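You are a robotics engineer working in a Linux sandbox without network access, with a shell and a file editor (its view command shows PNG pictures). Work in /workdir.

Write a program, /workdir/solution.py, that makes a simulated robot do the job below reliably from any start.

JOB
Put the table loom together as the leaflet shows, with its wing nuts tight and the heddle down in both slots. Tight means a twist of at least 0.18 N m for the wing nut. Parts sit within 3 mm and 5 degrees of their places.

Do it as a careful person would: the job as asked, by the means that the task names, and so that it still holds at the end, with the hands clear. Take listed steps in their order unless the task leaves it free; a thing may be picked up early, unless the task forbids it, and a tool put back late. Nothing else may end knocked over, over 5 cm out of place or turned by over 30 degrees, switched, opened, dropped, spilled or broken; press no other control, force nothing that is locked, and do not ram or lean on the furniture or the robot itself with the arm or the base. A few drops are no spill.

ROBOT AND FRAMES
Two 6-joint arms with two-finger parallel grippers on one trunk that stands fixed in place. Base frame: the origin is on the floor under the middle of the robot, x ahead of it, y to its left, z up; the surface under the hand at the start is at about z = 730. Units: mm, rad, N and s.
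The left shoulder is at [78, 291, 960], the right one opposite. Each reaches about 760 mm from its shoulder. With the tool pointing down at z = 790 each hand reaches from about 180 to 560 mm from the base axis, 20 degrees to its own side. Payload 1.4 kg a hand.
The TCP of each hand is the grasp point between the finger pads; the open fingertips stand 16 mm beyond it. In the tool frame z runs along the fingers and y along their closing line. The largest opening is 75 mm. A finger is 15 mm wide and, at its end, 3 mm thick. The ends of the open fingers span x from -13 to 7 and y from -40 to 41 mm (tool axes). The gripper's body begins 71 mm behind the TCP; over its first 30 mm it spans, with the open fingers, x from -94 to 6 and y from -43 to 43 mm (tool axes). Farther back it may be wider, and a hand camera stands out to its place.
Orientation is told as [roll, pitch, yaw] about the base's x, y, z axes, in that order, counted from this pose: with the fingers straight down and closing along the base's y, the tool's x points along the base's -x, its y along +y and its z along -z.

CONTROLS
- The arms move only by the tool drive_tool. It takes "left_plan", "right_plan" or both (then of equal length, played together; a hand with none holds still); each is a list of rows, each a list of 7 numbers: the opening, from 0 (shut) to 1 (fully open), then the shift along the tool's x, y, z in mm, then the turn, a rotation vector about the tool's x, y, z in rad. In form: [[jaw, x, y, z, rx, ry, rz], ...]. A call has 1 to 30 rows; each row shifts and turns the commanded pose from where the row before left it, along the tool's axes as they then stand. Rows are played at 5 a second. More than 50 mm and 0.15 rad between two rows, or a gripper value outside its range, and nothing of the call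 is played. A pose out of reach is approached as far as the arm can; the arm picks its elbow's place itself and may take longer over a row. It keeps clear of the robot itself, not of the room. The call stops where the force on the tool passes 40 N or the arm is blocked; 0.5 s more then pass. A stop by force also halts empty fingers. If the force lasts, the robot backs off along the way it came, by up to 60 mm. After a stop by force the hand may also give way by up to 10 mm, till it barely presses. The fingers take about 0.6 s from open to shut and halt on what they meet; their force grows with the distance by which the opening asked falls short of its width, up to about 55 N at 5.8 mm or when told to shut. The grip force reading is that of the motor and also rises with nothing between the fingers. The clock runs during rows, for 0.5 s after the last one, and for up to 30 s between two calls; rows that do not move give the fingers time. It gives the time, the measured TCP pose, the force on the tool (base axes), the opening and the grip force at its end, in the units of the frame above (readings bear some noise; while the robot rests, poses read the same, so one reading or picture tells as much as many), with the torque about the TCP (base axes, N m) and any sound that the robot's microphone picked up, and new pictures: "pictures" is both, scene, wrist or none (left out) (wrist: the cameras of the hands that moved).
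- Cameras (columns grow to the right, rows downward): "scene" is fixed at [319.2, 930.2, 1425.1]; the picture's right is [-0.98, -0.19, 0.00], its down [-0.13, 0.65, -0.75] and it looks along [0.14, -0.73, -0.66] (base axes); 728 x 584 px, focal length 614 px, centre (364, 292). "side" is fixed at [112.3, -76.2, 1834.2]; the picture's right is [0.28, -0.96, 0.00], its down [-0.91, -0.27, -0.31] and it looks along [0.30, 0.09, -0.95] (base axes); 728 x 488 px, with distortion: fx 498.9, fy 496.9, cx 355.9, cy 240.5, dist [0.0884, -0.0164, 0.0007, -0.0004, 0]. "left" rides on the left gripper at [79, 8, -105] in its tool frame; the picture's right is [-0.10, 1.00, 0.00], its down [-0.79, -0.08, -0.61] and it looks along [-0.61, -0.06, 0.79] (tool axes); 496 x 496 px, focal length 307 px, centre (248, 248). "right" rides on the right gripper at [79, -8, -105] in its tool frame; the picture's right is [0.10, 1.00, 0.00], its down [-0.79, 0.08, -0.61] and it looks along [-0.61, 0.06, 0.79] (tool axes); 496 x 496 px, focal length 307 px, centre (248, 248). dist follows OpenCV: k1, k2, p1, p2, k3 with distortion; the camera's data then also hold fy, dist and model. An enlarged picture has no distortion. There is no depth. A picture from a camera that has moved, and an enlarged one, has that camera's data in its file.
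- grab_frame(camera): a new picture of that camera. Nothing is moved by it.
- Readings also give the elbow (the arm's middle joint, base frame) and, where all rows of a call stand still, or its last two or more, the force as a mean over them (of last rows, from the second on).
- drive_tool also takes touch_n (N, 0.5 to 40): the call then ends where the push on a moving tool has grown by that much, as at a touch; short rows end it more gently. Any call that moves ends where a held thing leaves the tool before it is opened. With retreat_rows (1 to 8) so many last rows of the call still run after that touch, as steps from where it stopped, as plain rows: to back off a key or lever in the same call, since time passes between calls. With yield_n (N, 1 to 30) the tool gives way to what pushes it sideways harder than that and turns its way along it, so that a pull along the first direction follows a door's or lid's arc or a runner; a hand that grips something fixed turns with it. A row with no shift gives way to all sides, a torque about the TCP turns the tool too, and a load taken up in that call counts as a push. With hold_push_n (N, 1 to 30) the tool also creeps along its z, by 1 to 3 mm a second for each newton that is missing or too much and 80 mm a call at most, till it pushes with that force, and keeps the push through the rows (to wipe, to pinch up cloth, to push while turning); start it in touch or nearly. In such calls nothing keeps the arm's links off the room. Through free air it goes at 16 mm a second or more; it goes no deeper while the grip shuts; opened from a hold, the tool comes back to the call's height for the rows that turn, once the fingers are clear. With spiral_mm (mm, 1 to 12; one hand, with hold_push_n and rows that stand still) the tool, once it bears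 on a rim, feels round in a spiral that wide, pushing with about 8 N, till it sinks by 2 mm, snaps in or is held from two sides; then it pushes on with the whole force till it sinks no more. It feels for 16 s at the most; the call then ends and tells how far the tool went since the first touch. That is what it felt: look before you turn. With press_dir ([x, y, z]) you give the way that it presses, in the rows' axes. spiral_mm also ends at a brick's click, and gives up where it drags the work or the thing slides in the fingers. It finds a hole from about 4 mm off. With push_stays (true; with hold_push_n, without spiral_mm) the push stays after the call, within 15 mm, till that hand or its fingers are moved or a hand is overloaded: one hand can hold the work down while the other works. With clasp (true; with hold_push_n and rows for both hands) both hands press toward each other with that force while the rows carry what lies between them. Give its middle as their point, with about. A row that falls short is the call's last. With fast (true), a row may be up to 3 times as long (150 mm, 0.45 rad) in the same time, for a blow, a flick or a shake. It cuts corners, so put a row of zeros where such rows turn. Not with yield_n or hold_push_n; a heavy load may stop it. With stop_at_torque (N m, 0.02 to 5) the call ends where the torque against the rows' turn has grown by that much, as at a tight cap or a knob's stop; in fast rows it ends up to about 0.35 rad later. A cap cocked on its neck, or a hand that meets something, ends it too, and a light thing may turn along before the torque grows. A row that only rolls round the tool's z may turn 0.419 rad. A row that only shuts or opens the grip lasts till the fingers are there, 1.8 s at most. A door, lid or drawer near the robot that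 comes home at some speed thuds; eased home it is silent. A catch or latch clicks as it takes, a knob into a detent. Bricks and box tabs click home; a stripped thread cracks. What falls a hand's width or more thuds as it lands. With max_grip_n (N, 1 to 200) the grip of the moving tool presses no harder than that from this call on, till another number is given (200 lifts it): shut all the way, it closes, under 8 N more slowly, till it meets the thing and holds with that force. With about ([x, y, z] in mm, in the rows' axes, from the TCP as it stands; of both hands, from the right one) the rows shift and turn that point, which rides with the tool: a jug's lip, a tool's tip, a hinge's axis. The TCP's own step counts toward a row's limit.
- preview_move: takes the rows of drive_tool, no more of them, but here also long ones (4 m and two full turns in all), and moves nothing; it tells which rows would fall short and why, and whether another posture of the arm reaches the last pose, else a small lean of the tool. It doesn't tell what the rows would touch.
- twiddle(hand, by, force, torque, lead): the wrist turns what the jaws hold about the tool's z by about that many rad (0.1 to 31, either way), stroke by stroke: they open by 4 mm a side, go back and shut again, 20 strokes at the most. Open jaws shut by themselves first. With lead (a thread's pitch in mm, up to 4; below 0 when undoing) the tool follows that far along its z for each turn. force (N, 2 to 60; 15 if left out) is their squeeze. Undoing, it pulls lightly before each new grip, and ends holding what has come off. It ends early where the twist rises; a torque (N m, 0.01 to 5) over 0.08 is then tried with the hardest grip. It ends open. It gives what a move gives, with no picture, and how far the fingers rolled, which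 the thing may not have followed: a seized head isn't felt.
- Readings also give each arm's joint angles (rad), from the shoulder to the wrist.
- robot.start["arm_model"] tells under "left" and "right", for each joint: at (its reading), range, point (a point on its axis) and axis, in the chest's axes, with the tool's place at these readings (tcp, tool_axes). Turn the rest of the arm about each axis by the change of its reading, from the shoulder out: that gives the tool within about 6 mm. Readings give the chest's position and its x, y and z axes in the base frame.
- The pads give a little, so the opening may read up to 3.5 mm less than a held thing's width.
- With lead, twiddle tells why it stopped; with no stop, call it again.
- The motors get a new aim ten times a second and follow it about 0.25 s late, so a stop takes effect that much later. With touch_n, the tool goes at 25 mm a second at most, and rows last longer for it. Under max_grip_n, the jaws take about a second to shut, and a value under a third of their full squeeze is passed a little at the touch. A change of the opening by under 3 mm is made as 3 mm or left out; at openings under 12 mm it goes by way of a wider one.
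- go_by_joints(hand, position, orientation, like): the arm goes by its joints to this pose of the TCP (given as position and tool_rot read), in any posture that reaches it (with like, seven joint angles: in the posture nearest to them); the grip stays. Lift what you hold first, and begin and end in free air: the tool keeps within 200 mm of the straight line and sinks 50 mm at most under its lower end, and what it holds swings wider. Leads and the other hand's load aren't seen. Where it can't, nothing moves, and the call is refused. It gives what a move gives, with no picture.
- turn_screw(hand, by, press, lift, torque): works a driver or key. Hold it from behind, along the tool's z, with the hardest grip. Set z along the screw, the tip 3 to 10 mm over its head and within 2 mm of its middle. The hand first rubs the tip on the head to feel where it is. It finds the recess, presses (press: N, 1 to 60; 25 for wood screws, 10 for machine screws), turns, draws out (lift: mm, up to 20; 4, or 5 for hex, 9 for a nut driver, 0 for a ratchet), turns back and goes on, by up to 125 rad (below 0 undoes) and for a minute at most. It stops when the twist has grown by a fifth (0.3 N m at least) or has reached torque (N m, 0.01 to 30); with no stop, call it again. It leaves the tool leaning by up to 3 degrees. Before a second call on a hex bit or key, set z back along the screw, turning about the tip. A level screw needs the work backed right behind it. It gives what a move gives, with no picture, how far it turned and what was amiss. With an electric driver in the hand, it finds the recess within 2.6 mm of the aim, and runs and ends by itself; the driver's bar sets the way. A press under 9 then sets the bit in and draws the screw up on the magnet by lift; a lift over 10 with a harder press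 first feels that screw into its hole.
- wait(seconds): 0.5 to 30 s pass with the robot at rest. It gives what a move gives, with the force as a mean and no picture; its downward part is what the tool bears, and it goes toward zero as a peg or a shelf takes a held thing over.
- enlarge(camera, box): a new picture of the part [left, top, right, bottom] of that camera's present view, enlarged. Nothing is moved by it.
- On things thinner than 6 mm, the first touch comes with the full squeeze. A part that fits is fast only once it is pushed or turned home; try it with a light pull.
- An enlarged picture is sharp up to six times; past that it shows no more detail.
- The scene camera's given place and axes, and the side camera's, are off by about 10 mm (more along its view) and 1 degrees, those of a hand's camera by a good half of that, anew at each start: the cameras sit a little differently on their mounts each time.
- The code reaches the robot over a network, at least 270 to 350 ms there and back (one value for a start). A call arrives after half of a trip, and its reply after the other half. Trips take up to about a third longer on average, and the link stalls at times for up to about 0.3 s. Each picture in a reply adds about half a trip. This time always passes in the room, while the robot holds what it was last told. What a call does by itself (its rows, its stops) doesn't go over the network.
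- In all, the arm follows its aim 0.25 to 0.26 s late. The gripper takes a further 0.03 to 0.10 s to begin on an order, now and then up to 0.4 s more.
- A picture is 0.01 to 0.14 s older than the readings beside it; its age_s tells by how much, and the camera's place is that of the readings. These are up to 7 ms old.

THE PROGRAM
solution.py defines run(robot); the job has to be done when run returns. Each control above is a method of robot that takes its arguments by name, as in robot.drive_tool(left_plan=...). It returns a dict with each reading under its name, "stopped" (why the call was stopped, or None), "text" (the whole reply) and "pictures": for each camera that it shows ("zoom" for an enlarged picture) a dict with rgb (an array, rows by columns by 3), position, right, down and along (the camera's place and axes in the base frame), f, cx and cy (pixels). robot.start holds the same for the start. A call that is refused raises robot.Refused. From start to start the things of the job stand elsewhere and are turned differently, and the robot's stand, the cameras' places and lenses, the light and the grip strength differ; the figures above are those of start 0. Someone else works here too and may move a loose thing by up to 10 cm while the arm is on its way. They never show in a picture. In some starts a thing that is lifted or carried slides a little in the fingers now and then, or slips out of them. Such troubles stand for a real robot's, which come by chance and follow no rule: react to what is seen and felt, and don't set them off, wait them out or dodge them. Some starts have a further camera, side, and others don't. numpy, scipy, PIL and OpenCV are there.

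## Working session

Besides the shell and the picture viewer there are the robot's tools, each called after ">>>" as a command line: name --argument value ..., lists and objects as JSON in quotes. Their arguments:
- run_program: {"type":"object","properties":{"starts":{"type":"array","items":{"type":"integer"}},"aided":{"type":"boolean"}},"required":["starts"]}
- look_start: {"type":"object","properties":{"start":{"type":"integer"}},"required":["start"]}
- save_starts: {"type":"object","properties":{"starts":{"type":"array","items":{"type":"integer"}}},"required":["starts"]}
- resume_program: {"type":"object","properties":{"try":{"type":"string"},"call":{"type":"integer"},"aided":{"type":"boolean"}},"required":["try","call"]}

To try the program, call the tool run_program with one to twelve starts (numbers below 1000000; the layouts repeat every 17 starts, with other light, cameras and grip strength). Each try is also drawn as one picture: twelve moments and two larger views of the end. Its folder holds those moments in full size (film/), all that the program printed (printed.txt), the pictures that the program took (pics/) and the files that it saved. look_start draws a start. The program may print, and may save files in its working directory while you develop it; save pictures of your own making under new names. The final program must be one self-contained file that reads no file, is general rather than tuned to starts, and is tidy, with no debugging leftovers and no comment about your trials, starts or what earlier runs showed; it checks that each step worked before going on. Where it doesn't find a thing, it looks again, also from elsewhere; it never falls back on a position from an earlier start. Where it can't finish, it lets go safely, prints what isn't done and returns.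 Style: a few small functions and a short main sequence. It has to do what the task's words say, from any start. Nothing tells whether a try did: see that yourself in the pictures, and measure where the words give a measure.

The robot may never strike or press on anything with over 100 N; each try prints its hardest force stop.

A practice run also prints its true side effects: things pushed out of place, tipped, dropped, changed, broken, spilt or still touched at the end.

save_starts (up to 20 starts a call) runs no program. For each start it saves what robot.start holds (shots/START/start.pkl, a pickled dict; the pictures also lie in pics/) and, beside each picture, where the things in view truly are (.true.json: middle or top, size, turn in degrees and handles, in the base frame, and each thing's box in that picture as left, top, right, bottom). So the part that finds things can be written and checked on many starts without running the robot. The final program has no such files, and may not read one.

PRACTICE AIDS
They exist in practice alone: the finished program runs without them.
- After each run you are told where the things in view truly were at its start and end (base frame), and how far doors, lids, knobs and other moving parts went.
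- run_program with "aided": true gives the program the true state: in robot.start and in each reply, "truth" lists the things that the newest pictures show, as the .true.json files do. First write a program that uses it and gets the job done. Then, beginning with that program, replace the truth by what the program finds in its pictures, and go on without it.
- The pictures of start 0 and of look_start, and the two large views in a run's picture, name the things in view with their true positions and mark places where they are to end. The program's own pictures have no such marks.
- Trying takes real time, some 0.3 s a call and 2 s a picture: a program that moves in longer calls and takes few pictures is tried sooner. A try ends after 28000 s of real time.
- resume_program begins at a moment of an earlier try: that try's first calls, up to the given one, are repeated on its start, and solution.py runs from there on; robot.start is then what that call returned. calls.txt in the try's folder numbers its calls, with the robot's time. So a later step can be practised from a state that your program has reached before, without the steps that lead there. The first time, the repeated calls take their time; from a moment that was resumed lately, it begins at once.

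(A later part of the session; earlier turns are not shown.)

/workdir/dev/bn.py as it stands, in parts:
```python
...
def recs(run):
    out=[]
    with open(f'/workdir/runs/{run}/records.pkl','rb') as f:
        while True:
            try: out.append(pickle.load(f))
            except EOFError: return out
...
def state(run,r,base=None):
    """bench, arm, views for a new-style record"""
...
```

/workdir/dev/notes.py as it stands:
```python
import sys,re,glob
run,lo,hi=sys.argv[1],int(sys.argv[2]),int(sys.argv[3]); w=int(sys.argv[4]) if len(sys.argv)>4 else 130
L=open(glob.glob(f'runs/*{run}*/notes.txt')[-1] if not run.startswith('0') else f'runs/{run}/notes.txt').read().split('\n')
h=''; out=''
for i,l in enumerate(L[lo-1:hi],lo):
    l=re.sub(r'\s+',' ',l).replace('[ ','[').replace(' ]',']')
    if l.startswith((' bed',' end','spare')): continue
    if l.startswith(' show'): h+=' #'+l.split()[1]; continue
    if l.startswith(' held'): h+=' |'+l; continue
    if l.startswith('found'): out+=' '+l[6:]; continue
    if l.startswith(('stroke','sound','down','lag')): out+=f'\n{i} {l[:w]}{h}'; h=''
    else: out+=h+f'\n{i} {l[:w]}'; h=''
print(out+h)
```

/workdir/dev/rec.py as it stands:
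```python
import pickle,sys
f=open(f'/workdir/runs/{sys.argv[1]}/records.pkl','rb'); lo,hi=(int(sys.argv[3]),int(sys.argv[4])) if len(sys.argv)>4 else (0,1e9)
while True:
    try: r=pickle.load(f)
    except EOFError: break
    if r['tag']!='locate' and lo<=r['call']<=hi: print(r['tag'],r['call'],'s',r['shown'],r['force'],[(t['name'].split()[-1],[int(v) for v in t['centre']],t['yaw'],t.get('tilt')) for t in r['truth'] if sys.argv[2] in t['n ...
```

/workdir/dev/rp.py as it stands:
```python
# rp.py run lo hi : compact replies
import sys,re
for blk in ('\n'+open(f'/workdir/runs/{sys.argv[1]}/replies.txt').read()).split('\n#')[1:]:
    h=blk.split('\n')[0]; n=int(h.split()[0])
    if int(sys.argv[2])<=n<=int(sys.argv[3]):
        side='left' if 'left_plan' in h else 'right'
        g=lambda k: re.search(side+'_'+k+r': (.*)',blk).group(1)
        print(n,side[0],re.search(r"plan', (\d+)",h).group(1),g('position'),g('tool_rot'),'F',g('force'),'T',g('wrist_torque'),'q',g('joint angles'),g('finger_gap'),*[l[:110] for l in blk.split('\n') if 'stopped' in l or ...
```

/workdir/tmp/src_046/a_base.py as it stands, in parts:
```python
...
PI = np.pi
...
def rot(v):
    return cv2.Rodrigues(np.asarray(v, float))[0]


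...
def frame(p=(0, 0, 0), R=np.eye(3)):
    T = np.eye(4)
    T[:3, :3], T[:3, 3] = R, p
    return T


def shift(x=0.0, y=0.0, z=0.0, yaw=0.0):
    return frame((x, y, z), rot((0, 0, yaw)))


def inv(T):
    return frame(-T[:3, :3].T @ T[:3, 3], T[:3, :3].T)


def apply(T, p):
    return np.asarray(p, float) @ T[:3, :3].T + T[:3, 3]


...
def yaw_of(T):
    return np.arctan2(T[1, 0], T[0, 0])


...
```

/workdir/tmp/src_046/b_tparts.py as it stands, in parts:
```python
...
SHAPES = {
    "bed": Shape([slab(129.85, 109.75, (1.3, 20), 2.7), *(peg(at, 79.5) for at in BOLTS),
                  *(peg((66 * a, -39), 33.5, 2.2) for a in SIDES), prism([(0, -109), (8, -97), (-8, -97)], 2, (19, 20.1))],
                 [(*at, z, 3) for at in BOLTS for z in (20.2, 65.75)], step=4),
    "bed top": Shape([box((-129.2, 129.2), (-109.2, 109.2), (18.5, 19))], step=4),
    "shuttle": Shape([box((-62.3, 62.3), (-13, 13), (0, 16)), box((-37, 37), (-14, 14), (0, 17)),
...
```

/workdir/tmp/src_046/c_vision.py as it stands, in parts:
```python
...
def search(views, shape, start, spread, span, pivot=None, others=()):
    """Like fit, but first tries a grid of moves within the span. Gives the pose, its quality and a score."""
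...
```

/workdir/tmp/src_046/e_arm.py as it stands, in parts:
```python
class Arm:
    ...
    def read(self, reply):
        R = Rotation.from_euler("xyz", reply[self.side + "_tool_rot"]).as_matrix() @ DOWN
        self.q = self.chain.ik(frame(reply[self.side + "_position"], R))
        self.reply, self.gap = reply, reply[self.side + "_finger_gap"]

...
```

View /workdir/tmp/m.png

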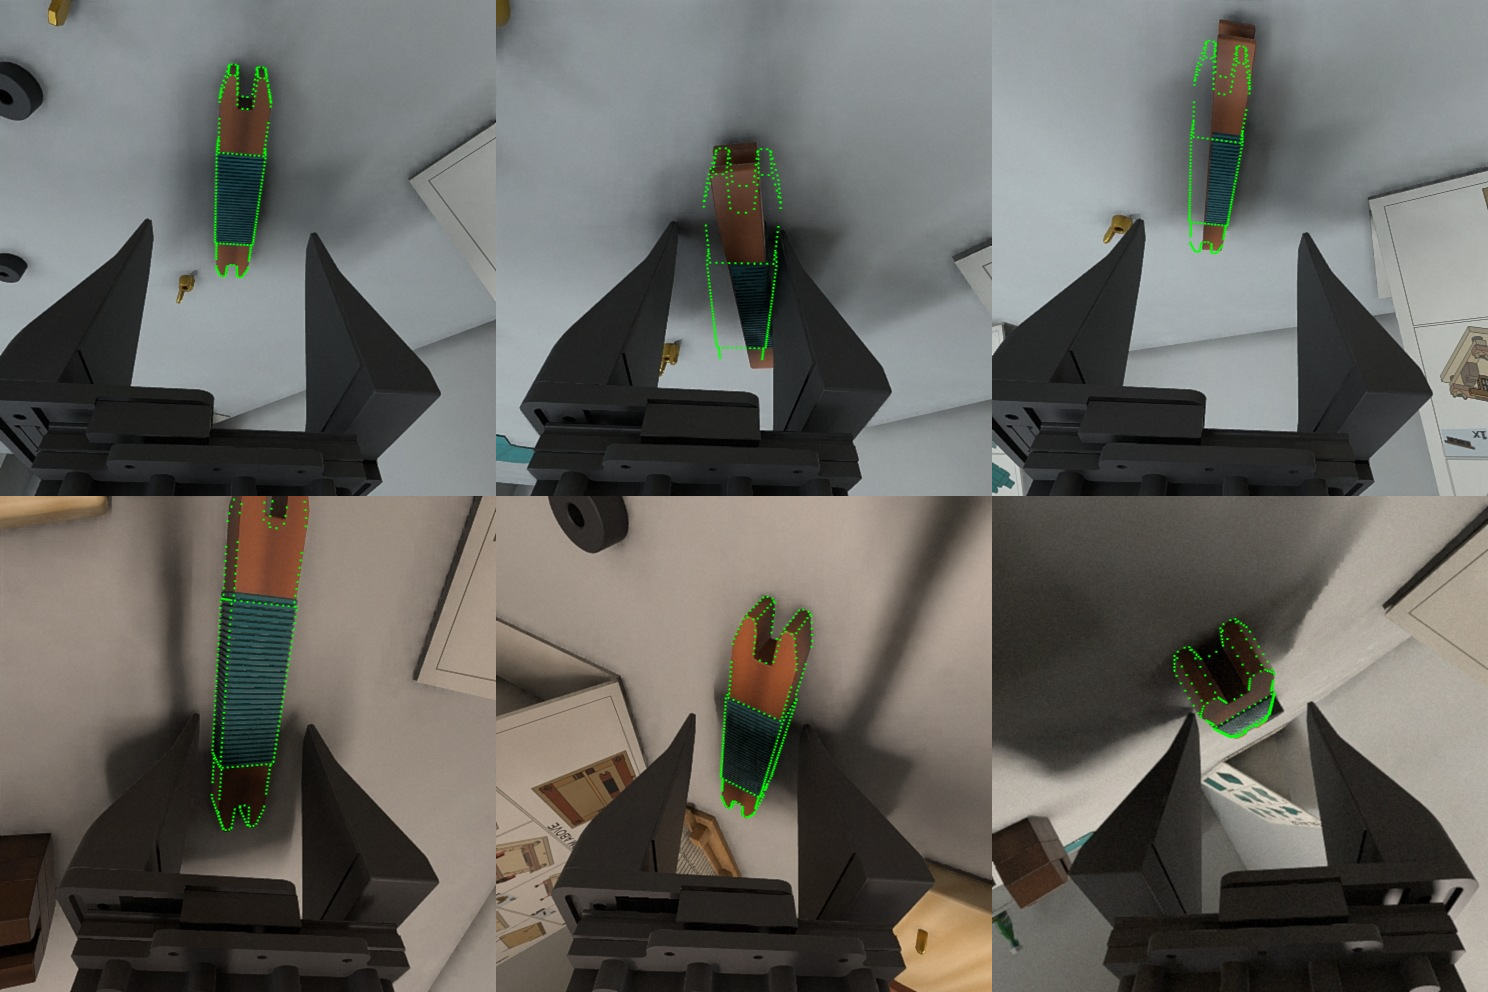

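```bash
cd /workdir; cat dev/bm.py; cat > tmp/t1.py <<'E'
exec(open('dev/bn.py').read())
run='046_start1800'
R=[r for r in recs(run) if r['tag']=='inspect']
for r in R[:3]:
    b,arm,vs=state(run,r); v=vs[0]
    print(r['call'],'tool',v.tool[:3,3],'z axis',v.tool[:3,2],'res',r['result'][:3,3],57.3*yaw_of(r['result']),r['quality'])
    print('  truth',[(t['name'],t['centre'],t['yaw'],t.get('tilt')) for t in r['truth'] if 'shuttle' in t['name'] or 'nut' in t['name']])
    print('  shuttle in tool',apply(inv(v.tool),r['result'][:3,3]))
    if r is not R[0]:
        t=[t for t in r['truth'] if 'shuttle' in t['name']][0]
        X=shift(*np.add(t['centre'][:2],(17,5)),744,np.radians(t['yaw']))@frame(R=rot((PI/2,0,0)))@shift(z=-8.5)
        P=frame(apply(X,(0,0,8.5)))
        T,q,_=search([v],SHAPES['shuttle'],X,(8,8,4,.001,.001,.1),(16,16,0,0,0,.1),P)
        print('  toppled fit',apply(T,(0,0,8.5)),q,'in tool',apply(inv(v.tool),apply(T,(0,0,8.5))))
print(arm.errors[:9]*57.3,arm.errors[9:15],arm.errors[15:]*57.3)
print(b.arms[0].errors[:9]*57.3,b.arms[0].errors[9:15])
E
python tmp/t1.py
```

```text
exec(open('/workdir/dev/lib.py').read()); exec(open('/workdir/dev/save.py').read())
import json
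from PIL import Image
def note(*a): pass
def picture(path):
    d=json.load(open(path[:-4]+'.json')); d['rgb']=np.array(Image.open(path).convert('RGB')); return d
def view_of(arm,path,gap=75):
    p=picture(path); arm.q=arm.chain.ik(camera_pose(p)@inv(arm.lens)); arm.gap=gap; return View(arm,p)
def hand_pics(run):
    return [f for f in sorted(glob.glob(f'/workdir/runs/{run}/pics/*.png'),key=lambda f:int(os.path.basename(f).split('_')[0])) if os.path.basename(f).split('_')[1][:-4] in('left','right','zoom') and not os.path.basename(f).startswith('000')]
def records(run):
    out=[]
    with open(f'/workdir/runs/{run}/measures.pkl','rb') as f:
        while True:
            try: out.append(pickle.load(f))
            except EOFError: return out
def first_bench(run):
    return restore(None,min(glob.glob(f'/workdir/runs/{run}/bench*.pkl'),key=lambda f:int(os.path.basename(f)[5:-4])))
_B={}
def setup(run,r):
    if run not in _B: _B[run]=first_bench(run),hand_pics(run)
    b,pics=_B[run]; arm=b.arms[r['side']=='right']; b.parts=[]; b.bed.pose=r['before'][1].copy()
    key=(run,len(r['seated']))
    for k,s in r['seated']:
        p=Part(k,b.bed.pose@s); p.seat=s; b.parts.append(p)
    if _B.get('key')!=key:
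        b.loom=b.bed.shape
        for p in b.parts[:1]: b.fix(p,p.seat)
        _B['key']=key
    return b,arm,[view_of(arm,pics[n-1],gap) for n,gap in r['views']]
def terr(r,T,bed):
    k=r['kind']; c=apply(T,(0,0,MID[k]))
    tb=[t for t in r['truth'] if t['name']=='loom bed']; tp=sorted([t for t in r['truth'] if t['name'].endswith(k) and norm(np.array(t['centre'])-c)<30],key=lambda t:norm(np.array(t['centre'])-c))
    if not tb or not tp: return None
    B=shift(*tb[0]['centre'][:2],730,yaw_of(bed)+wrap(np.radians(tb[0]['yaw'])-yaw_of(bed),PI))
    return apply(inv(bed),c)-apply(inv(B),tp[0]['centre'])
def true_bed(R,j):
    """true bed pose with the yaw refined from risers seated on it at any moment at which it lay the same"""
    tb=[t for t in R[j]['truth'] if t['name']=='loom bed']
    if not tb: return None
    tb=tb[0]; y=np.radians(tb['yaw']); y+=round((yaw_of(R[j]['bed'])-y)/PI)*PI; B=shift(*tb['centre'][:2],730,y); P={}
    for r in R:
        o=[t for t in r['truth'] if t['name']=='loom bed']
        if o and o[0]['centre']==tb['centre'] and o[0]['yaw']==tb['yaw']:
            for t in r['truth']:
                if t['name'].endswith(('riser','nut')) and t['centre'][2]>750:
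                    p=apply(inv(B),t['centre'])[:2]
                    for at in BOLTS:
                        if norm(p-at)<3 and (t['centre'][2]==757 or t['centre'][2]==807): P[(at,tuple(t['centre']))]=p
    A=[np.diag([1/.3,1/.3,1/.005])]; b=[np.zeros(3)]
    for (at,_),p in P.items():
        s=0.42*np.sqrt(sum(k[0]==at for k in P)); A.append(np.array([[1,0,-at[1]],[0,1,at[0]]])/s); b.append((p-at)/s)
    d=np.linalg.lstsq(np.vstack(A),np.concatenate(b),rcond=None)[0]
    return B@shift(d[0],d[1],0,d[2])
def cases(runs,most=4):
    out=[]
    for run in runs:
        R=records(run); n=0
        for j,r in enumerate(R):
            n=n+1 if j and np.array_equal(r['target'],R[j-1]['target']) else 0
            if n>=most: continue
            B=true_bed(R,j)
            if B is None: continue
            b,arm,views=setup(run,r); c=apply(views[0].tool@r['held'],(0,0,MID[r['kind']]))
            tp=sorted([t for t in r['truth'] if t['name'].endswith(r['kind']) and norm(np.array(t['centre'])-c)<30],key=lambda t:norm(np.array(t['centre'])-c))
            if not tp or (r['kind']=='nut' and len(tp)>1): continue
            t=apply(inv(B),tp[0]['centre'])
            if abs(t[2]-apply(inv(r['bed']),c)[2])>8 and r['kind']!='heddle': continue
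            out.append(dict(run=run,j=j,n=n,r=r,true=t,tilt=tp[0]['tilt'],tyaw=np.radians(tp[0]['yaw']+90*(r['kind'] in('rail','block')))-yaw_of(B)))
    return out
def err(c,T,bed): return apply(inv(bed)@T,(0,0,MID[c['r']['kind']]))-c['true']
def name(c): return f"{c['run'].replace('034_start','')}:{c['j']}{c['r']['kind'][:3]}"
def summary(tag,C,E,lim=2.5):
    E=np.array(E); d=norm(E[:,:2]); ok=d<lim
    print(f"{tag}: n={len(d)} med {np.median(d):.2f} rms(ok) {np.sqrt((d[ok]**2).mean()):.2f} >1.7: {(d>1.7).sum()} >{lim}: {(~ok).sum()} z {E[:,2].mean():.2f}+-{E[:,2].std():.2f} |",' '.join(f'{name(c)}={x:.1f}' for c,x in zip(C,d) if x>=lim),flush=True)
def fresh(run):
    s=int(run.split('start')[1]); path=f'/workdir/runs/{run}/start.pkl'
    st=pickle.load(open(path if os.path.exists(path) else f'/workdir/shots/{s}/start.pkl','rb')); b=Bench(Fake(st)); V=[]
    for f in hand_pics(run)[:22]:
        V.append(view_of(b.arms['right' in os.path.basename(f)],f))
    return b,V
def true0(run):
    s=int(run.split('start')[1])%17; T0={}
    for f in glob.glob(f'/workdir/shots/{s}/pics/*.true.json'):
        d=json.load(open(f)); d=d['things'] if isinstance(d,dict) else d
        for t in d: T0[(t['name'],tuple(t['centre']))]=t
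    return list(T0.values())
57 tool [ 546.45 -160.63  810.91] z axis [ 0.1  -0.11 -0.99] res [ 564.25 -180.06  725.74] -54.87291825344724 0.7299275602712404
  truth [('wound shuttle', [542.0, -187.0, 739.0], -55.0, 0), ('wing nut', [302.0, -401.0, 739.0], -78.0, 0), ('wing nut', [417.0, -144.0, 739.0], -72.0, 0), ('wing nut', [366.0, -125.0, 739.0], -117.0, 0)]
  shuttle in tool [-13.05   2.32  88.17]
60 tool [ 548.77 -162.81  742.99] z axis [ 0.07 -0.12 -0.99] res [ 573.13 -180.67  736.72] -49.587284047719535 0.1395224139193826
  truth [('wound shuttle', [554.0, -182.0, 744.0], -43.0, 90), ('wing nut', [302.0, -401.0, 739.0], -78.0, 0), ('wing nut', [417.0, -144.0, 739.0], -72.0, 0), ('wing nut', [366.0, -125.0, 739.0], -117.0, 0)]
  shuttle in tool [-27.48   9.67  10.16]
  toppled fit [ 579.26 -177.43  738.59] 0.5268912860401046 in tool [-28.62  16.53   8.37]
99 tool [ 545.81 -173.53  814.83] z axis [ 0.27 -0.14 -0.95] res [ 565.81 -194.99  729.01] -33.36086162743469 0.2700471925142334
  truth [('wound shuttle', [545.0, -188.0, 744.0], -33.0, 90), ('wing nut', [302.0, -401.0, 739.0], -78.0, 0), ('wing nut', [417.0, -144.0, 739.0], -72.0, 0), ('wing nut', [366.0, -125.0, 739.0], -117.0, 0)]
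  shuttle in tool [-0.56 -9.5  90.2 ]
  toppled fit [ 560.09 -186.09  739.43] 0.6152101978247334 in tool [ 5.27 -4.59 77.45]
[ 0.28  0.34 -1.16 -5.88 -0.29  1.03  0.15  0.03  0.11] [-14.01  -3.27   2.87   6.83  -5.8   -4.74] [-0.4   0.4   0.01]
[ 0.29 -0.4   0.13  0.51  0.29 -0.89  0.08  0.05  0.16] [14.02  3.27  0.03  0.61 -2.54  9.39]
```

```bash
cd /workdir; for f in runs/0{3[4-9],4*}_start*/notes.txt; do python - "$f" <<'E'
import sys,re
L=open(sys.argv[1],errors='replace').read().split('\n'); plan=''; seen=set(); run=sys.argv[1].split('/')[1]
for i,l in enumerate(L):
    if l.startswith('PLAN'): plan=' '.join(l.split()[1:3]); last=''
    if l.startswith(('gripped','lifted','stroke','lag','down','home')): last=l.split()[0]
    if 'left the tool' in l and l.startswith('HALT'):
        nxt=next((m for m in L[i:i+40] if m.startswith('TROUBLE')),'')
        print(run,i,plan,'after',last,'|',nxt[8:40],'|',[t for t in re.findall(r'\w+\[[^\]]*\] -?\d+/\d+',nxt) if int(t.split('/')[1])>8])
E
done; ls runs | grep -c "^04[0-46]\|^03[4-9]"
```

```text
034_start1 330 nut right after stroke |  | []
034_start1 373 nut right after stroke |  | []
034_start1 402 nut right after stroke |  | []
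034_start1 425 nut right after stroke |  | []
034_start1 449 nut right after stroke | the nut is not on its bolt call  | []
034_start1 663 nut right after stroke |  | []
034_start1 674 nut right after stroke |  | []
034_start1 697 nut right after stroke |  | []
034_start1 721 nut right after stroke |  | []
034_start12 765 nut right after stroke |  | []
034_start12 904 nut left after stroke |  | []
034_start16 450 nut right after stroke |  | []
034_start16 491 nut right after stroke |  | []
034_start16 496 nut right after stroke |  | []
034_start16 501 nut right after stroke |  | []
034_start16 514 nut right after stroke |  | []
034_start16 571 nut right after stroke |  | []
034_start8 502 nut right after stroke |  | []
040_start1709 590 nut right after stroke |  | []
040_start1709 595 nut right after stroke |  | []
040_start1709 620 nut right after stroke |  | []
040_start1709 634 nut right after stroke |  | []
040_start1709 656 nut right after stroke |  | []
040_start1711 638 nut right after stroke |  | []
040_start1711 831 nut right after stroke |  | []
040_start1711 857 nut right after stroke |  | []
040_start1711 871 nut right after stroke |  | []
040_start1713 223 riser right after home | the arm was stopped on its way c | []
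040_start1714 340 beam left after gripped | the beam is not in the hand call | []
040_start1714 470 nut right after stroke |  | []
040_start1714 484 nut right after stroke |  | []
040_start1714 498 nut right after stroke |  | []
040_start1714 518 nut right after stroke |  | []
040_start1714 540 nut right after stroke |  | []
040_start1714 553 nut right after stroke |  | []
040_start1714 586 nut right after stroke |  | []
040_start1714 613 nut right after stroke |  | []
040_start1714 662 nut right after stroke |  | []
040_start1714 760 nut right after stroke |  | []
040_start1714 767 nut right after stroke |  | []
040_start1714 798 nut right after stroke |  | []
040_start1714 820 nut right after stroke |  | []
040_start1714 848 nut right after stroke |  | []
040_start1714 854 nut right after stroke |  | []
040_start1714 862 nut right after stroke |  | []
040_start1714 869 nut right after stroke |  | []
040_start1714 877 nut right after stroke |  | []
040_start1714 884 nut right after stroke |  | []
040_start1714 894 nut right after stroke |  | []
040_start1714 903 nut right after stroke |  | []
040_start1714 909 nut right after stroke |  | []
040_start1714 918 nut right after stroke |  | []
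040_start1714 924 nut right after stroke |  | []
040_start1714 932 nut right after stroke |  | []
040_start1714 939 nut right after stroke |  | []
040_start1714 948 nut right after stroke |  | []
040_start1714 954 nut right after stroke |  | []
040_start1714 962 nut right after stroke |  | []
040_start1714 969 nut right after stroke |  | []
040_start1714 978 nut right after stroke |  | []
040_start1714 984 nut right after stroke |  | []
040_start1714 993 nut right after stroke |  | []
040_start1714 999 nut right after stroke |  | []
040_start1714 1008 nut right after stroke |  | []
040_start1714 1023 nut right after stroke |  | []
040_start1714 1044 nut right after stroke |  | []
040_start1714 1080 nut right after stroke |  | []
040_start1714 1107 nut right after stroke |  | []
040_start1714 1196 nut right after stroke |  | []
040_start1714 1225 nut right after stroke |  | []
040_start1714 1293 nut right after stroke |  | []
040_start1714 1468 nut right after stroke | the bed is not where it was call | []
040_start1714 1567 nut right after stroke |  | []
040_start1714 1627 nut right after stroke |  | []
040_start1716 319 nut right after stroke |  | []
040_start1716 333 nut right after stroke |  | []
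040_start1716 536 nut right after stroke |  | []
040_start1716 541 nut right after stroke |  | []
040_start1716 554 nut right after stroke |  | []
040_start1716 579 nut right after stroke |  | []
040_start1716 597 nut right after stroke |  | []
040_start1716 641 nut right after stroke |  | []
040_start1716 753 nut right after stroke |  | []
040_start1716 770 nut right after stroke |  | []
040_start1716 777 nut right after stroke |  | []
040_start1716 804 nut right after stroke |  | []
040_start1716 818 nut right after stroke |  | []
040_start1716 827 nut right after stroke |  | []
040_start1716 833 nut right after stroke | the block is not where it should | []
041_start1714 41 heddle left after lifted | the heddle is not in the hand ca | []
044_start1751 328 nut right after stroke |  | []
044_start1751 765 nut left after stroke |  | []
044_start1752 434 nut right after stroke |  | []
044_start1752 505 nut right after stroke |  | []
044_start1752 522 nut right after stroke |  | []
044_start1754 206 beam left after lifted | the arm was stopped on its way c | []
044_start1756 601 nut right after stroke |  | []
044_start1756 614 nut right after stroke |  | []
044_start1756 717 nut left after stroke |  | []
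044_start1756 750 nut left after stroke |  | []
044_start1756 759 nut left after stroke |  | []
044_start1756 785 nut left after stroke |  | []
044_start1760 365 nut right after stroke |  | []
044_start1760 609 nut right after stroke |  | []
044_start1762 376 nut right after stroke |  | []
044_start1762 470 nut right after stroke |  | []
044_start1762 558 nut right after stroke |  | []
044_start1762 604 nut right after stroke |  | []
044_start1762 613 nut right after stroke |  | []
044_start1762 626 nut right after stroke |  | []
044_start1762 635 nut right after stroke |  | []
044_start1762 652 nut right after stroke |  | []
044_start1762 670 nut right after stroke |  | []
044_start1763 225 rail left after lifted | the arm was stopped on its way c | []
044_start1764 562 nut left after stroke | the nut is not in the hand call  | []
044_start1765 517 nut right after stroke |  | []
044_start1765 530 nut right after stroke |  | []
044_start1765 559 nut right after stroke | the nut is not in the hand call  | []
044_start1765 710 nut left after stroke |  | []
044_start1765 715 nut left after stroke |  | []
046_start1785 352 nut right after stroke | the nut is not where it should b | []
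046_start1785 684 nut left after stroke |  | []
046_start1785 819 nut left after stroke |  | []
046_start1787 415 nut right after stroke |  | []
046_start1787 518 nut left after stroke |  | []
046_start1788 629 nut right after stroke |  | []
046_start1789 545 nut left after stroke |  | []
046_start1789 628 nut right after stroke |  | []
046_start1789 661 nut right after stroke |  | []
046_start1790 576 nut right after stroke |  | []
046_start1790 693 nut left after stroke |  | []
046_start1790 710 nut left after stroke |  | []
046_start1791 486 nut right after stroke |  | []
046_start1791 537 nut left after stroke |  | []
046_start1791 542 nut left after stroke |  | []
046_start1791 551 nut left after stroke |  | []
046_start1794 57 shuttle right after gripped | the shuttle is not in the hand c | []
046_start1795 349 nut right after stroke |  | []
046_start1795 354 nut right after stroke |  | []
046_start1795 527 nut right after stroke |  | []
046_start1795 544 nut right after stroke | the fingers have missed the nut  | []
046_start1795 549 nut right after stroke | the fingers have missed the nut  | []
046_start1795 665 nut left after stroke |  | []
046_start1797 441 nut left after stroke |  | []
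046_start1797 451 nut left after stroke |  | []
046_start1797 510 nut left after stroke |  | []
046_start1797 581 nut right after stroke |  | []
046_start1797 594 nut right after stroke |  | []
046_start1797 607 nut right after stroke |  | []
046_start1797 616 nut right after stroke |  | []
046_start1797 625 nut right after stroke |  | []
046_start1797 630 nut right after stroke |  | []
046_start1797 644 nut right after stroke |  | []
046_start1797 653 nut right after stroke |  | []
046_start1797 667 nut right after stroke |  | []
046_start1798 543 nut right after stroke |  | []
046_start1798 556 nut right after stroke |  | []
046_start1798 561 nut right after stroke |  | []
046_start1798 570 nut right after stroke |  | []
046_start1798 583 nut right after stroke | the hand does not get at the nut | []
046_start1798 596 nut right after stroke | the hand does not get at the nut | []
046_start1798 670 nut left after stroke |  | []
046_start1798 679 nut left after stroke |  | []
046_start1798 688 nut left after stroke |  | []
046_start1798 713 nut left after stroke |  | []
046_start1798 742 nut left after stroke |  | []
046_start1798 751 nut left after stroke |  | []
046_start1798 770 nut left after stroke |  | []
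72
```

```bash
cd /workdir; python dev/notes.py 046_start1797 560 690 150 | cut -c1-230
```

```text
560 gripped 12.9 14.66
561 lifted 12.9
565 lag [-0.6 -0.67 -1.51] | held 0.56 [2.75 1.07 0.33 0.4 -0.39 1.21] 12.9 #129
569 stroke nut 0 [0.38 0.93 -4.66 0.59 -1.07 -0.09] [-4.66 -4.66] F [-0.1, -0.4, 6.5] err [-1.1 -0.9 0.3 0.] | held 0.58 [3.29 0.81 -0.2 0.01 -0.82 2.11] 12.8 #130
570 TIGHTEN left 0.2 0.2 0.16 call 614 #131
573 nut 0.53 5.88 38.68 ['nut[540, 15, 813] 38/0']
574  turn 0.0 [-0.59 -0.06 -0.8] T -0.13 48.3 t 4425.92 call 620 #132
577 nut 0.56 6.15 38.11 ['nut[540, 15, 813] 38/0']
578  turn 0.0 [-0.15 1.86 4.65] T -0.04 18.7 t 4435.52 call 623 #133
581 nut 0.61 5.59 81.81 ['nut[540, 15, 813] -98/0']
582 HALT stopped in row 16 (left hand): the held thing left the tool; the commanded pose is now the measured one []
583  turn 0.0 [0. 0. 0.] T -0.17 18.7 t 4446.37 call 626 #134
586 nut 0.7 5.12 105.83 ['nut[540, 15, 812] 106/0']
587  turn 0.0 [1.37 -1.91 0.18] T -0.04 18.9 t 4453.8 call 630 #135
590 nut 0.69 5.12 102.11 ['nut[540, 15, 812] 102/0']
591  turn 0.0 [2.66 5.78 -0.95] T -0.03 19.2 t 4465.69 call 633 #136
594 nut 0.61 4.67 88.33 ['nut[540, 15, 812] -92/0']
595 HALT stopped in row 11 (left hand): the held thing left the tool; the commanded pose is now the measured one []
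596  turn 0.0 [0. 0. 0.] T -0.11 18.7 t 4472.75 call 636 #137
599 nut 0.64 4.39 165.07 ['nut[540, 15, 811] 164/0']
600  turn 0.0 [0.63 2.7 -0.57] T -0.03 18.9 t 4480.8 call 640 #138
603 nut 0.62 4.29 -90.34 ['nut[540, 15, 811] 90/0']
604  turn 0.0 [2.72 6.72 0.24] T 0.0 19.2 t 4493.54 call 643 #139
607 nut 0.65 3.63 -93.9 ['nut[540, 15, 811] -93/0']
608 HALT stopped in row 16 (left hand): the held thing left the tool; the commanded pose is now the measured one []
609  turn 0.0 [0. 0. 0.] T -0.01 18.9 t 4503.22 call 646 #140
612 nut 0.65 3.22 -79.1 ['nut[540, 15, 810] 101/0']
613  turn 0.0 [2.89 6.17 -0.68] T 0.0 19.2 t 4513.43 call 649 #141
616 nut 0.51 2.98 -91.74 ['nut[540, 15, 810] -92/0']
617 HALT stopped in row 15 (left hand): the held thing left the tool; the commanded pose is now the measured one []
618  turn 0.0 [0. 0. 0.] T 0.07 18.7 t 4524.52 call 652 #142
621 nut 0.63 2.36 -55.7 ['nut[540, 15, 809] 123/0']
622  turn 0.0 [0.92 1.06 -0.68] T 0.02 18.9 t 4534.27 call 656 #143
625 nut 0.51 2.39 90.67 ['nut[540, 16, 809] 90/0']
626 HALT stopped in row 18 (left hand): the held thing left the tool; the commanded pose is now the measured one []
627  turn 0.65 [0. 0. 0.] T 0.05 19.0 t 4545.8 call 659 #144
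630 nut 0.55 1.96 84.7 ['nut[540, 16, 809] -95/0']
631 HALT stopped in row 15 (left hand): the held thing left the tool; the commanded pose is now the measured one []
632  turn 1.3 [0. 0. 0.] T -0.02 18.9 t 4555.91 call 662 #145
635 nut 0.61 1.28 109.16 ['nut[540, 16, 808] 109/0']
636  step 0.15 0.03 31.3 [-3.78 1. -2.44] [1.0, -0.7, -0.4]
637  step 0.0 0.04 31.3 [-3.87 1.69 -2.57] [5.9, -2.9, -0.6]
638  step -0.15 0.03 31.3 [-3.98 2.42 -1.98] [-5.4, 2.2, -0.9]
639  step -0.3 0.03 31.3 [-3.78 3.07 -1.88] [-6.1, 2.8, 0.5]
640  step -0.45 -0.01 31.3 [-3.73 3.53 -2.28] [6.5, -4.3, 0.9]
641  turn 0.0 [-3.73 3.53 -2.28] T -0.01 31.3 t 4576.9 call 672 #146
644 nut 0.48 1.15 -115.61 ['nut[541, 16, 808] 66/0']
645 HALT stopped in row 10 (left hand): the held thing left the tool; the commanded pose is now the measured one []
646  turn 0.65 [0. 0. 0.] T -0.02 19.2 t 4585.93 call 675 #147
649 nut 0.59 0.83 8.48 ['nut[541, 16, 808] 9/0']
650  turn 0.65 [0.64 2.93 -0.63] T 0.02 18.9 t 4596.84 call 679 #148
653 nut 0.56 0.9 89.87 ['nut[541, 16, 808] -90/0']
654 HALT stopped in row 18 (left hand): the held thing left the tool; the commanded pose is now the measured one []
655  turn 1.3 [0. 0. 0.] T 0.01 19.0 t 4607.52 call 682 #149
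658 nut 0.56 0.62 85.3 ['nut[541, 16, 807] 86/0']
659  step 0.15 0.02 31.3 [-4.63 2.61 -5.02] [10.9, -7.1, 0.6]
660  step 0.0 0.03 31.3 [-4.67 2.77 -4.44] [6.6, -3.3, 1.5]
661  step -0.15 0.02 31.3 [-4.24 3.54 -3.95] [-4.9, 3.1, 0.1]
662  step -0.3 0.1 31.3 [-3.54 4.11 -3.67] [-9.5, 4.4, -0.6]
663  step -0.45 0.07 31.3 [-3.01 4.69 -3.57] [-11.9, 4.9, 0.7]
664  turn 0.0 [-3.01 4.69 -3.57] T 0.07 31.3 t 4630.62 call 692 #150
667 nut 0.52 0.28 -137.11 ['nut[541, 16, 807] 43/0']
668 HALT stopped in row 10 (left hand): the held thing left the tool; the commanded pose is now the measured one []
669  turn 1.0 [0. 0. 0.] T 0.07 18.9 t 4639.27 call 695 #151
672 nut 0.64 -0.07 14.77 ['nut[541, 16, 807] 14/0']
673  step 0.15 0.12 31.5 [-0.23 -0.97 3.56] [0.4, 0.2, -1.5]
674  step 0.0 0.33 31.5 [-0.57 -1.16 3.63] [-1.0, 0.5, 0.0]
675  step -0.15 0.25 31.5 [-0.94 -0.98 3.81] [0.4, 0.0, 0.7]
676  step -0.3 0.62 31.6 [-0.49 0.37 4.05] [-5.9, 2.9, 0.6]
677  turn 1.0 [-0.49 0.37 4.05] T 0.62 31.6 t 4664.63 call 704 #152
680 nut 0.6 -0.02 169.23 ['nut[541, 16, 807] -12/0']
681 PLAN block left [350. -69.] [478. 233. 782.] 0.0 0.11 call 707 t 4670.13
682 inspect block [-2.71 -3.72 1.49] -1.12 0.8 0.77 #153
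684 inspect block [-0.36 -0.47 0.64] 0.1 0.78 0.77 #154
686 at grasp [1.39 -0.15 1.76] [0.89 -0.42 -0.66] F [0.5, -0.7, 0.6]
687 gripped 21.2 22.0
688 lifted 21.2 | held 0.82 [-0.32 0.13 -4.68 0.03 -0.12 0.28] 21.2
```

```bash
cd /workdir; for s in 1785 1787 1788 1791 1795 1798 1801; do for n in $(grep -an "^TROUBLE" runs/046_start$s/notes.txt | cut -d: -f1); do p=$(head -$n runs/046_start$s/notes.txt | grep -an "^PLAN\|^TIGHTEN" | tail -1 | cut -d: -f1); echo "== $s"; python dev/notes.py 046_start$s $p $n 120 | grep -v "^[0-9]* inspect\|^$" | cut -c1-135 | tail -9; done; done
```

```text
== 1785
145 PLAN rail left [576. 493.] [419. 90. 764.] 0.75 0.9 call 192 t 3190.25
150 at grasp [-1.61 -0.76 -6.14] [-2.89 -1.4 -9.84] F [0.6, -0.2, 1.6]
153 at grasp [27.65 23.42 -16.32] [-4.03 -1.89 -22.88] F [1.7, 0.9, 6.7]
156 at grasp [11.61 3.79 -0.3] [-2.63 -1.13 -6.29] F [1.5, 0.2, 1.2]
159 at grasp [19.91 5.08 -7.58] [-6.65 -0.23 -13.89] F [-0.3, 0.2, 2.0]
160 TROUBLE the hand does not get at the rail call 205 bed[427, 194, 770] -96/0; riser[523, 289, 757] 11/0; riser[500, 80, 7
== 1785
266 PLAN nut right [273. -455.] [334. 100. 804.] 0.0 0.11 call 324 t 3518.41
269 TROUBLE the nut is not where it should be call 329 bed[427, 194, 770] -96/0; riser[523, 289, 757] 11/0; riser[501, 80, 7
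== 1785
364 PLAN nut right [273. -494.] [505. 84. 804.] 0.9 1.0 call 442 t 3947.17
367 TROUBLE the nut is not where it should be call 447 bed[427, 195, 770] -96/0; riser[523, 289, 757] 10/0; riser[500, 81, 7
== 1785
378 PLAN nut right [693. -204.] [320. 20. 730.] 1.32 1.61 call 482 t 4020.73
383 at grasp [-2.77 2.65 -1.06] [-1.36 -0.42 -4.72] F [-14.0, -1.3, 6.4]
386 at grasp [-0.04 1.23 -3.53] [-0.48 -1.94 -5.26] F [-9.1, 0.3, 2.3]
389 at grasp [-0.05 0.06 -3.16] [-0.91 -1.36 -5.12] F [-3.4, 0.1, 1.2]
392 at grasp [3.28 -9.93 -1.07] [-0.62 -2.37 -6.2] F [-3.4, -0.6, 2.5]
393 TROUBLE the hand does not get at the nut call 499 bed[427, 195, 770] -96/0; riser[523, 289, 757] 10/0; riser[500, 81, 75
== 1785
405 PLAN nut right [693. -202.] [320. 20. 730.] 1.91 2.22 call 535 t 4118.83
410 at grasp [-2.41 1.96 -2.17] [-1.61 -0.4 -3.76] F [-6.6, 0.3, 1.4]
413 at grasp [0.59 1.77 -2.66] [-0.78 -1.75 -2.79] F [-6.4, -0.9, 2.4]
414 gripped 10.9 15.63
415 TROUBLE the fingers have missed the nut call 550 bed[427, 195, 770] -96/0; riser[523, 289, 757] 10/0; riser[500, 81, 757
== 1785
426 PLAN nut right [696. -206.] [320. 40. 730.] 2.28 2.53 call 586 t 4211.2
431 at grasp [-2.17 2.14 -2.34] [-2.42 -0.53 -5.53] F [-5.4, -1.2, 2.3]
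434 at grasp [0.34 1.57 -2.32] [-1.53 -0.4 -3.74] F [-6.2, -2.0, 2.4]
435 gripped 2.3 25.55
436 TROUBLE the fingers have missed the nut call 601 bed[427, 195, 770] -96/0; riser[523, 289, 757] 10/0; riser[500, 81, 757
== 1787
689 PLAN nut right [205. -163.] [427. 77. 804.] 0.6 1.8 call 701 t 4720.19
694 at grasp [-3.96 -4.11 -12.76] [-2.45 -2.95 -16.09] F [0.5, -1.2, 11.7]
697 at grasp [2.45 2.71 -16.02] [-0.26 -0.86 -13.64] F [-0.8, -0.8, 9.6]
700 at grasp [-1.78 -1.78 -13.11] [-1.03 -1.66 -15.89] F [0.9, -1.6, 11.4]
703 at grasp [3.37 3.43 -15.97] [1.19 0.57 -13.54] F [-1.1, -2.1, 8.4]
704 TROUBLE the hand does not get at the nut call 719 bed[340, 183, 770] -12/0; riser[255, 288, 757] -102/0; riser[424, 78, 
== 1788
42 PLAN riser right [305. -340.] [293. 11. 750.] 0.0 0.01 call 74 t 2832.37
45 TROUBLE the riser is not where it should be call 78 bed[388, 97, 770] -99/0; riser[449, -236, 737] -68/0; riser[517, -11
== 1791
105 PLAN riser right [645. -202.] [549. -79. 750.] 0.68 0.86 call 156 t 2986.97
110 at grasp [11.25 3.65 -0.04] [-7.28 -1.55 -22.02] F [-5.7, -0.9, 3.7]
113 at grasp [-3.61 0.94 -14.96] [-10.85 -3.73 -24.13] F [-0.1, -0.4, 1.4]
116 at grasp [-0.1 -0.28 -13.12] [-9.02 -3.36 -22.48] F [0.4, -1.0, 1.9]
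119 at grasp [3.61 0.29 -8.07] [-5.98 -0.53 -17.15] F [-6.6, -1.5, 0.7]
120 TROUBLE the hand does not get at the riser call 173 bed[464, 27, 770] -90/0; riser[380, -78, 757] -48/0; riser[379, 132,
== 1791
595 PLAN nut right [655. -130.] [383. 131. 804.] 0.9 1.56 call 635 t 4412.9
598 HALT stopped in row 10 (right hand): the force on the tool passed its limit at 40 N (the readings are from after the sto
601 at grasp [17.43 4.76 -5.64] [-3.41 -0.66 -5.42] F [8.3, 2.1, 0.0]
604 at grasp [17.23 6.46 -1.94] [13.25 2.16 -1.24] F [-22.8, -5.2, 5.8]
607 at grasp [8.13 2.9 -2.09] [13.36 3.21 -1.52] F [-28.6, -8.5, 7.7]
608 HALT stopped in row 14 (right hand): the force on the tool passed its limit at 40 N (the readings are from after the sto
611 at grasp [7.3 1.65 -2.02] [0.15 0.31 -0.02] F [-8.4, -1.3, 2.2]
612 TROUBLE the hand does not get at the nut call 654 bed[464, 27, 770] -90/0; riser[379, -78, 757] -48/0; riser[379, 132, 7
== 1795
561 PLAN nut left [678. 209.] [360. 520. 730.] 1.84 2.17 call 572 t 4500.45
566 at grasp [4.46 -3.13 -4.49] [1.15 -0.79 -2.05] F [-1.9, 0.0, 0.7]
569 at grasp [-0.86 -1.19 -1.46] [-3.35 -0.47 -1.72] F [1.6, 0.6, 1.3]
570 gripped 2.7 31.59
571 TROUBLE the fingers have missed the nut call 587 bed[412, 124, 770] -93/0; riser[322, 23, 757] 123/0; riser[492, 14, 757
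== 1798
607 PLAN nut left [448. -92.] [543. 203. 804.] 0.45 1.12 call 672 t 4562.48
612 at grasp [1.08 -4.4 -2.28] [-1.34 -2.09 1.86] F [-2.3, 2.6, 1.4]
615 at grasp [2.3 -2.37 -2.31] [-3.01 -0.94 -0.38] F [-1.1, 0.8, 1.6]
618 at grasp [-8.92 9.97 -2.42] [-0.16 -2.88 -1.48] F [-1.6, 1.6, 2.5]
621 at grasp [9.41 -8.56 -2.25] [-0.34 -1.43 -2.44] F [-3.8, 4.3, 4.0]
622 TROUBLE the hand does not get at the nut call 691 bed[453, 101, 770] -92/0; riser[363, -1, 757] 63/0; riser[533, -7, 757
== 1801
637 PLAN block left [610. 93.] [444. 72. 782.] 0.68 1.41 call 670 t 4709.23
640 HALT stopped in row 23 (left hand): the force on the tool passed its limit at 40 N (the readings are from after the stop
643 at grasp [14.15 -4.8 -31.78] [-0.82 0.81 -2.38] F [0.4, 0.6, 1.7]
646 TROUBLE the block is not where it should be call 683 bed[344, 62, 770] 0/0; riser[238, -23, 757] -2/0; riser[449, -24, 7
```

```bash
cd /workdir; python dev/notes.py 046_start1785 145 160 120 | cut -c1-135; python dev/rec.py 046_start1785 rail 192 206 | cut -c1-260; python dev/rp.py 046_start1785 192 205 | cut -c1-190; python dev/notes.py 046_start1787 689 704 120 | cut -c1-135;  python dev/rp.py 046_start1787 701 712 | cut -c1-190
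```

```text
145 PLAN rail left [576. 493.] [419. 90. 764.] 0.75 0.9 call 192 t 3190.25
146 inspect rail [0.38 1.27 2.25] 0.33 0.83 0 #31
148 inspect rail [-0.13 0.31 -4.51] 0.01 0.82 0 #32
150 at grasp [-1.61 -0.76 -6.14] [-2.89 -1.4 -9.84] F [0.6, -0.2, 1.6]
151 inspect rail [29.08 24.18 -6.29] 0.21 0.36 0 #33
153 at grasp [27.65 23.42 -16.32] [-4.03 -1.89 -22.88] F [1.7, 0.9, 6.7]
154 inspect rail [4.35 0.62 -0.2] -0.12 0.53 0 #34
156 at grasp [11.61 3.79 -0.3] [-2.63 -1.13 -6.29] F [1.5, 0.2, 1.2]
157 inspect rail [12.7 -0.51 -6.16] -0.29 0.51 0 #35
159 at grasp [19.91 5.08 -7.58] [-6.65 -0.23 -13.89] F [-0.3, 0.2, 2.0]
160 TROUBLE the hand does not get at the rail call 205 bed[427, 194, 770] -96/0; riser[523, 289, 757] 11/0; riser[500, 80, 7
misfit 192 s 30 [4.3, -3.0, -0.5] [('bed', [427, 194, 770], -96.0, 0), ('rail', [574, 489, 746], -81.0, 0), ('rail', [569, 577, 746], -104.0, 0)]
inspect 195 s 30 [5.4, 2.3, 0.8] [('bed', [427, 194, 770], -96.0, 0), ('rail', [574, 489, 746], -81.0, 0), ('rail', [569, 577, 746], -104.0, 0)]
inspect 198 s 31 [0.6, -0.2, 1.6] [('bed', [427, 194, 770], -96.0, 0), ('rail', [574, 489, 746], -81.0, 0), ('rail', [569, 577, 746], -104.0, 0)]
inspect 200 s 32 [1.7, 0.9, 6.7] [('bed', [427, 194, 770], -96.0, 0), ('rail', [639, 519, 746], -81.0, 0), ('rail', [569, 577, 746], -104.0, 0)]
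inspect 203 s 33 [1.5, 0.2, 1.2] [('bed', [427, 194, 770], -96.0, 0), ('rail', [639, 519, 746], -81.0, 0), ('rail', [569, 577, 746], -104.0, 0)]
inspect 205 s 34 [-0.3, 0.2, 2.0] [('bed', [427, 194, 770], -96.0, 0), ('rail', [639, 519, 746], -81.0, 0), ('rail', [569, 577, 746], -104.0, 0)]
193 l 30 [572.2, 436.1, 866.4] [0.014, -0.27, -0.042] F [-11.7, -2.9, -1.9] T [0.05, -0.04, -0.04] q [-0.257, 1.127, 0.0, 0.536, 1.215, 1.506, -0.288] 74.5
194 l 8 [561.5, 486.9, 813.1] [-0.037, -0.286, 0.248] F [5.4, 2.3, 0.8] T [0.02, 0.03, -0.04] q [-0.368, 1.134, 0.0, 0.74, 0.988, 1.499, -0.117] 74.5
196 l 14 [562.5, 488.8, 795.9] [-0.035, -0.298, 0.251] F [2.7, 0.3, 1.0] T [-0.02, 0.04, -0.07] q [-0.372, 1.133, 0.0, 0.81, 0.906, 1.501, -0.117] 43.7
197 l 20 [562.0, 488.7, 754.6] [-0.031, -0.309, 0.251] F [0.6, -0.2, 1.6] T [0.02, 0.03, -0.06] q [-0.372, 1.169, 0.0, 0.908, 0.761, 1.503, -0.115] 43.7
199 l 27 [561.7, 489.1, 765.7] [-0.031, -0.311, 0.253] F [1.7, 0.9, 6.7] T [0.07, 0.15, -0.01] q [-0.372, 1.148, 0.0, 0.902, 0.785, 1.504, -0.113] 43.7
201 l 30 [582.7, 509.1, 755.8] [-0.033, -0.302, 0.255] F [-2.5, -0.2, 1.4] T [0.0, 0.07, 0.01] q [-0.393, 1.478, 0.0, 0.276, 1.091, 1.497, -0.131] 43.7
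202 l 2 [583.3, 509.8, 749.4] [-0.033, -0.304, 0.255] F [1.5, 0.2, 1.2] T [0.02, 0.05, 0.04] q [-0.393, 1.491, 0.0, 0.279, 1.075, 1.497, -0.133] 43.7
204 l 30 [587.6, 508.1, 756.6] [-0.031, -0.321, 0.248] F [-0.3, 0.2, 2.0] T [-0.01, 0.07, 0.02] q [-0.387, 1.459, 0.0, 0.314, 1.054, 1.496, -0.133] 43.7

689 PLAN nut right [205. -163.] [427. 77. 804.] 0.6 1.8 call 701 t 4720.19
690 inspect nut [-0.48 4.09 -14.12] -0.27 0.6 0.39 #159
692 inspect nut [0.09 0.12 -2.83] 0.37 0.64 0.46 #160
694 at grasp [-3.96 -4.11 -12.76] [-2.45 -2.95 -16.09] F [0.5, -1.2, 11.7]
695 inspect nut [1.14 1.54 -5.41] -0.09 0.59 0.43 #161
697 at grasp [2.45 2.71 -16.02] [-0.26 -0.86 -13.64] F [-0.8, -0.8, 9.6]
698 inspect nut [-1.19 -1.15 -2.84] 0.14 0.62 0.45 #162
700 at grasp [-1.78 -1.78 -13.11] [-1.03 -1.66 -15.89] F [0.9, -1.6, 11.4]
701 inspect nut [1.34 1.4 -5.48] -0.12 0.59 0.43 #163
703 at grasp [3.37 3.43 -15.97] [1.19 0.57 -13.54] F [-1.1, -2.1, 8.4]
704 TROUBLE the hand does not get at the nut call 719 bed[340, 183, 770] -12/0; riser[255, 288, 757] -102/0; riser[424, 78, 
701 l 5 [462.4, 242.4, 868.0] [-0.056, -0.053, 1.475] F [0.6, -0.3, -2.5] T [0.0, -0.05, -0.03] q [0.054, 0.529, 0.0, 1.597, 0.958, 1.62, 1.525] 48.3
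702 l 23 [191.1, 444.1, 1000.3] [0.061, -0.057, 0.571] F [2.8, 0.9, 1.8] T [0.03, -0.03, 0.02] q [-0.749, -0.192, 0.0, 1.909, 1.354, 1.621, -0.18] 48.3
703 r 30 [237.3, -196.8, 887.4] [-0.016, 0.388, 0.407] F [0.0, -0.1, 1.6] T [-0.01, 0.06, 0.03] q [0.496, 0.354, 0.0, 1.927, 1.246, 1.552, 0.082] 75.0
704 r 9 [209.3, -163.6, 812.9] [-0.032, 0.443, 0.581] F [-0.1, 1.1, 1.4] T [-0.05, 0.06, 0.04] q [0.702, 0.562, 0.0, 2.002, 1.023, 1.552, 0.108] 75.0
707 r 16 [206.5, -161.8, 764.0] [-0.04, 0.459, 0.571] F [-0.3, -1.5, 2.2] T [-0.05, 0.02, 0.07] q [0.71, 0.716, 0.0, 2.009, 0.878, 1.548, 0.126] 35.0
708 r 15 [212.3, -156.2, 753.0] [-0.037, 0.455, 0.573] F [0.5, -1.2, 11.7] T [0.19, -0.12, -0.07] q [0.712, 0.764, 0.0, 1.972, 0.862, 1.546, 0.126] 35.0
711 r 20 [206.9, -161.3, 753.3] [-0.035, 0.464, 0.585] F [-0.8, -0.8, 9.6] T [0.07, -0.14, -0.01] q [0.714, 0.752, 0.0, 2.002, 0.852, 1.548, 0.115] 35.0
```

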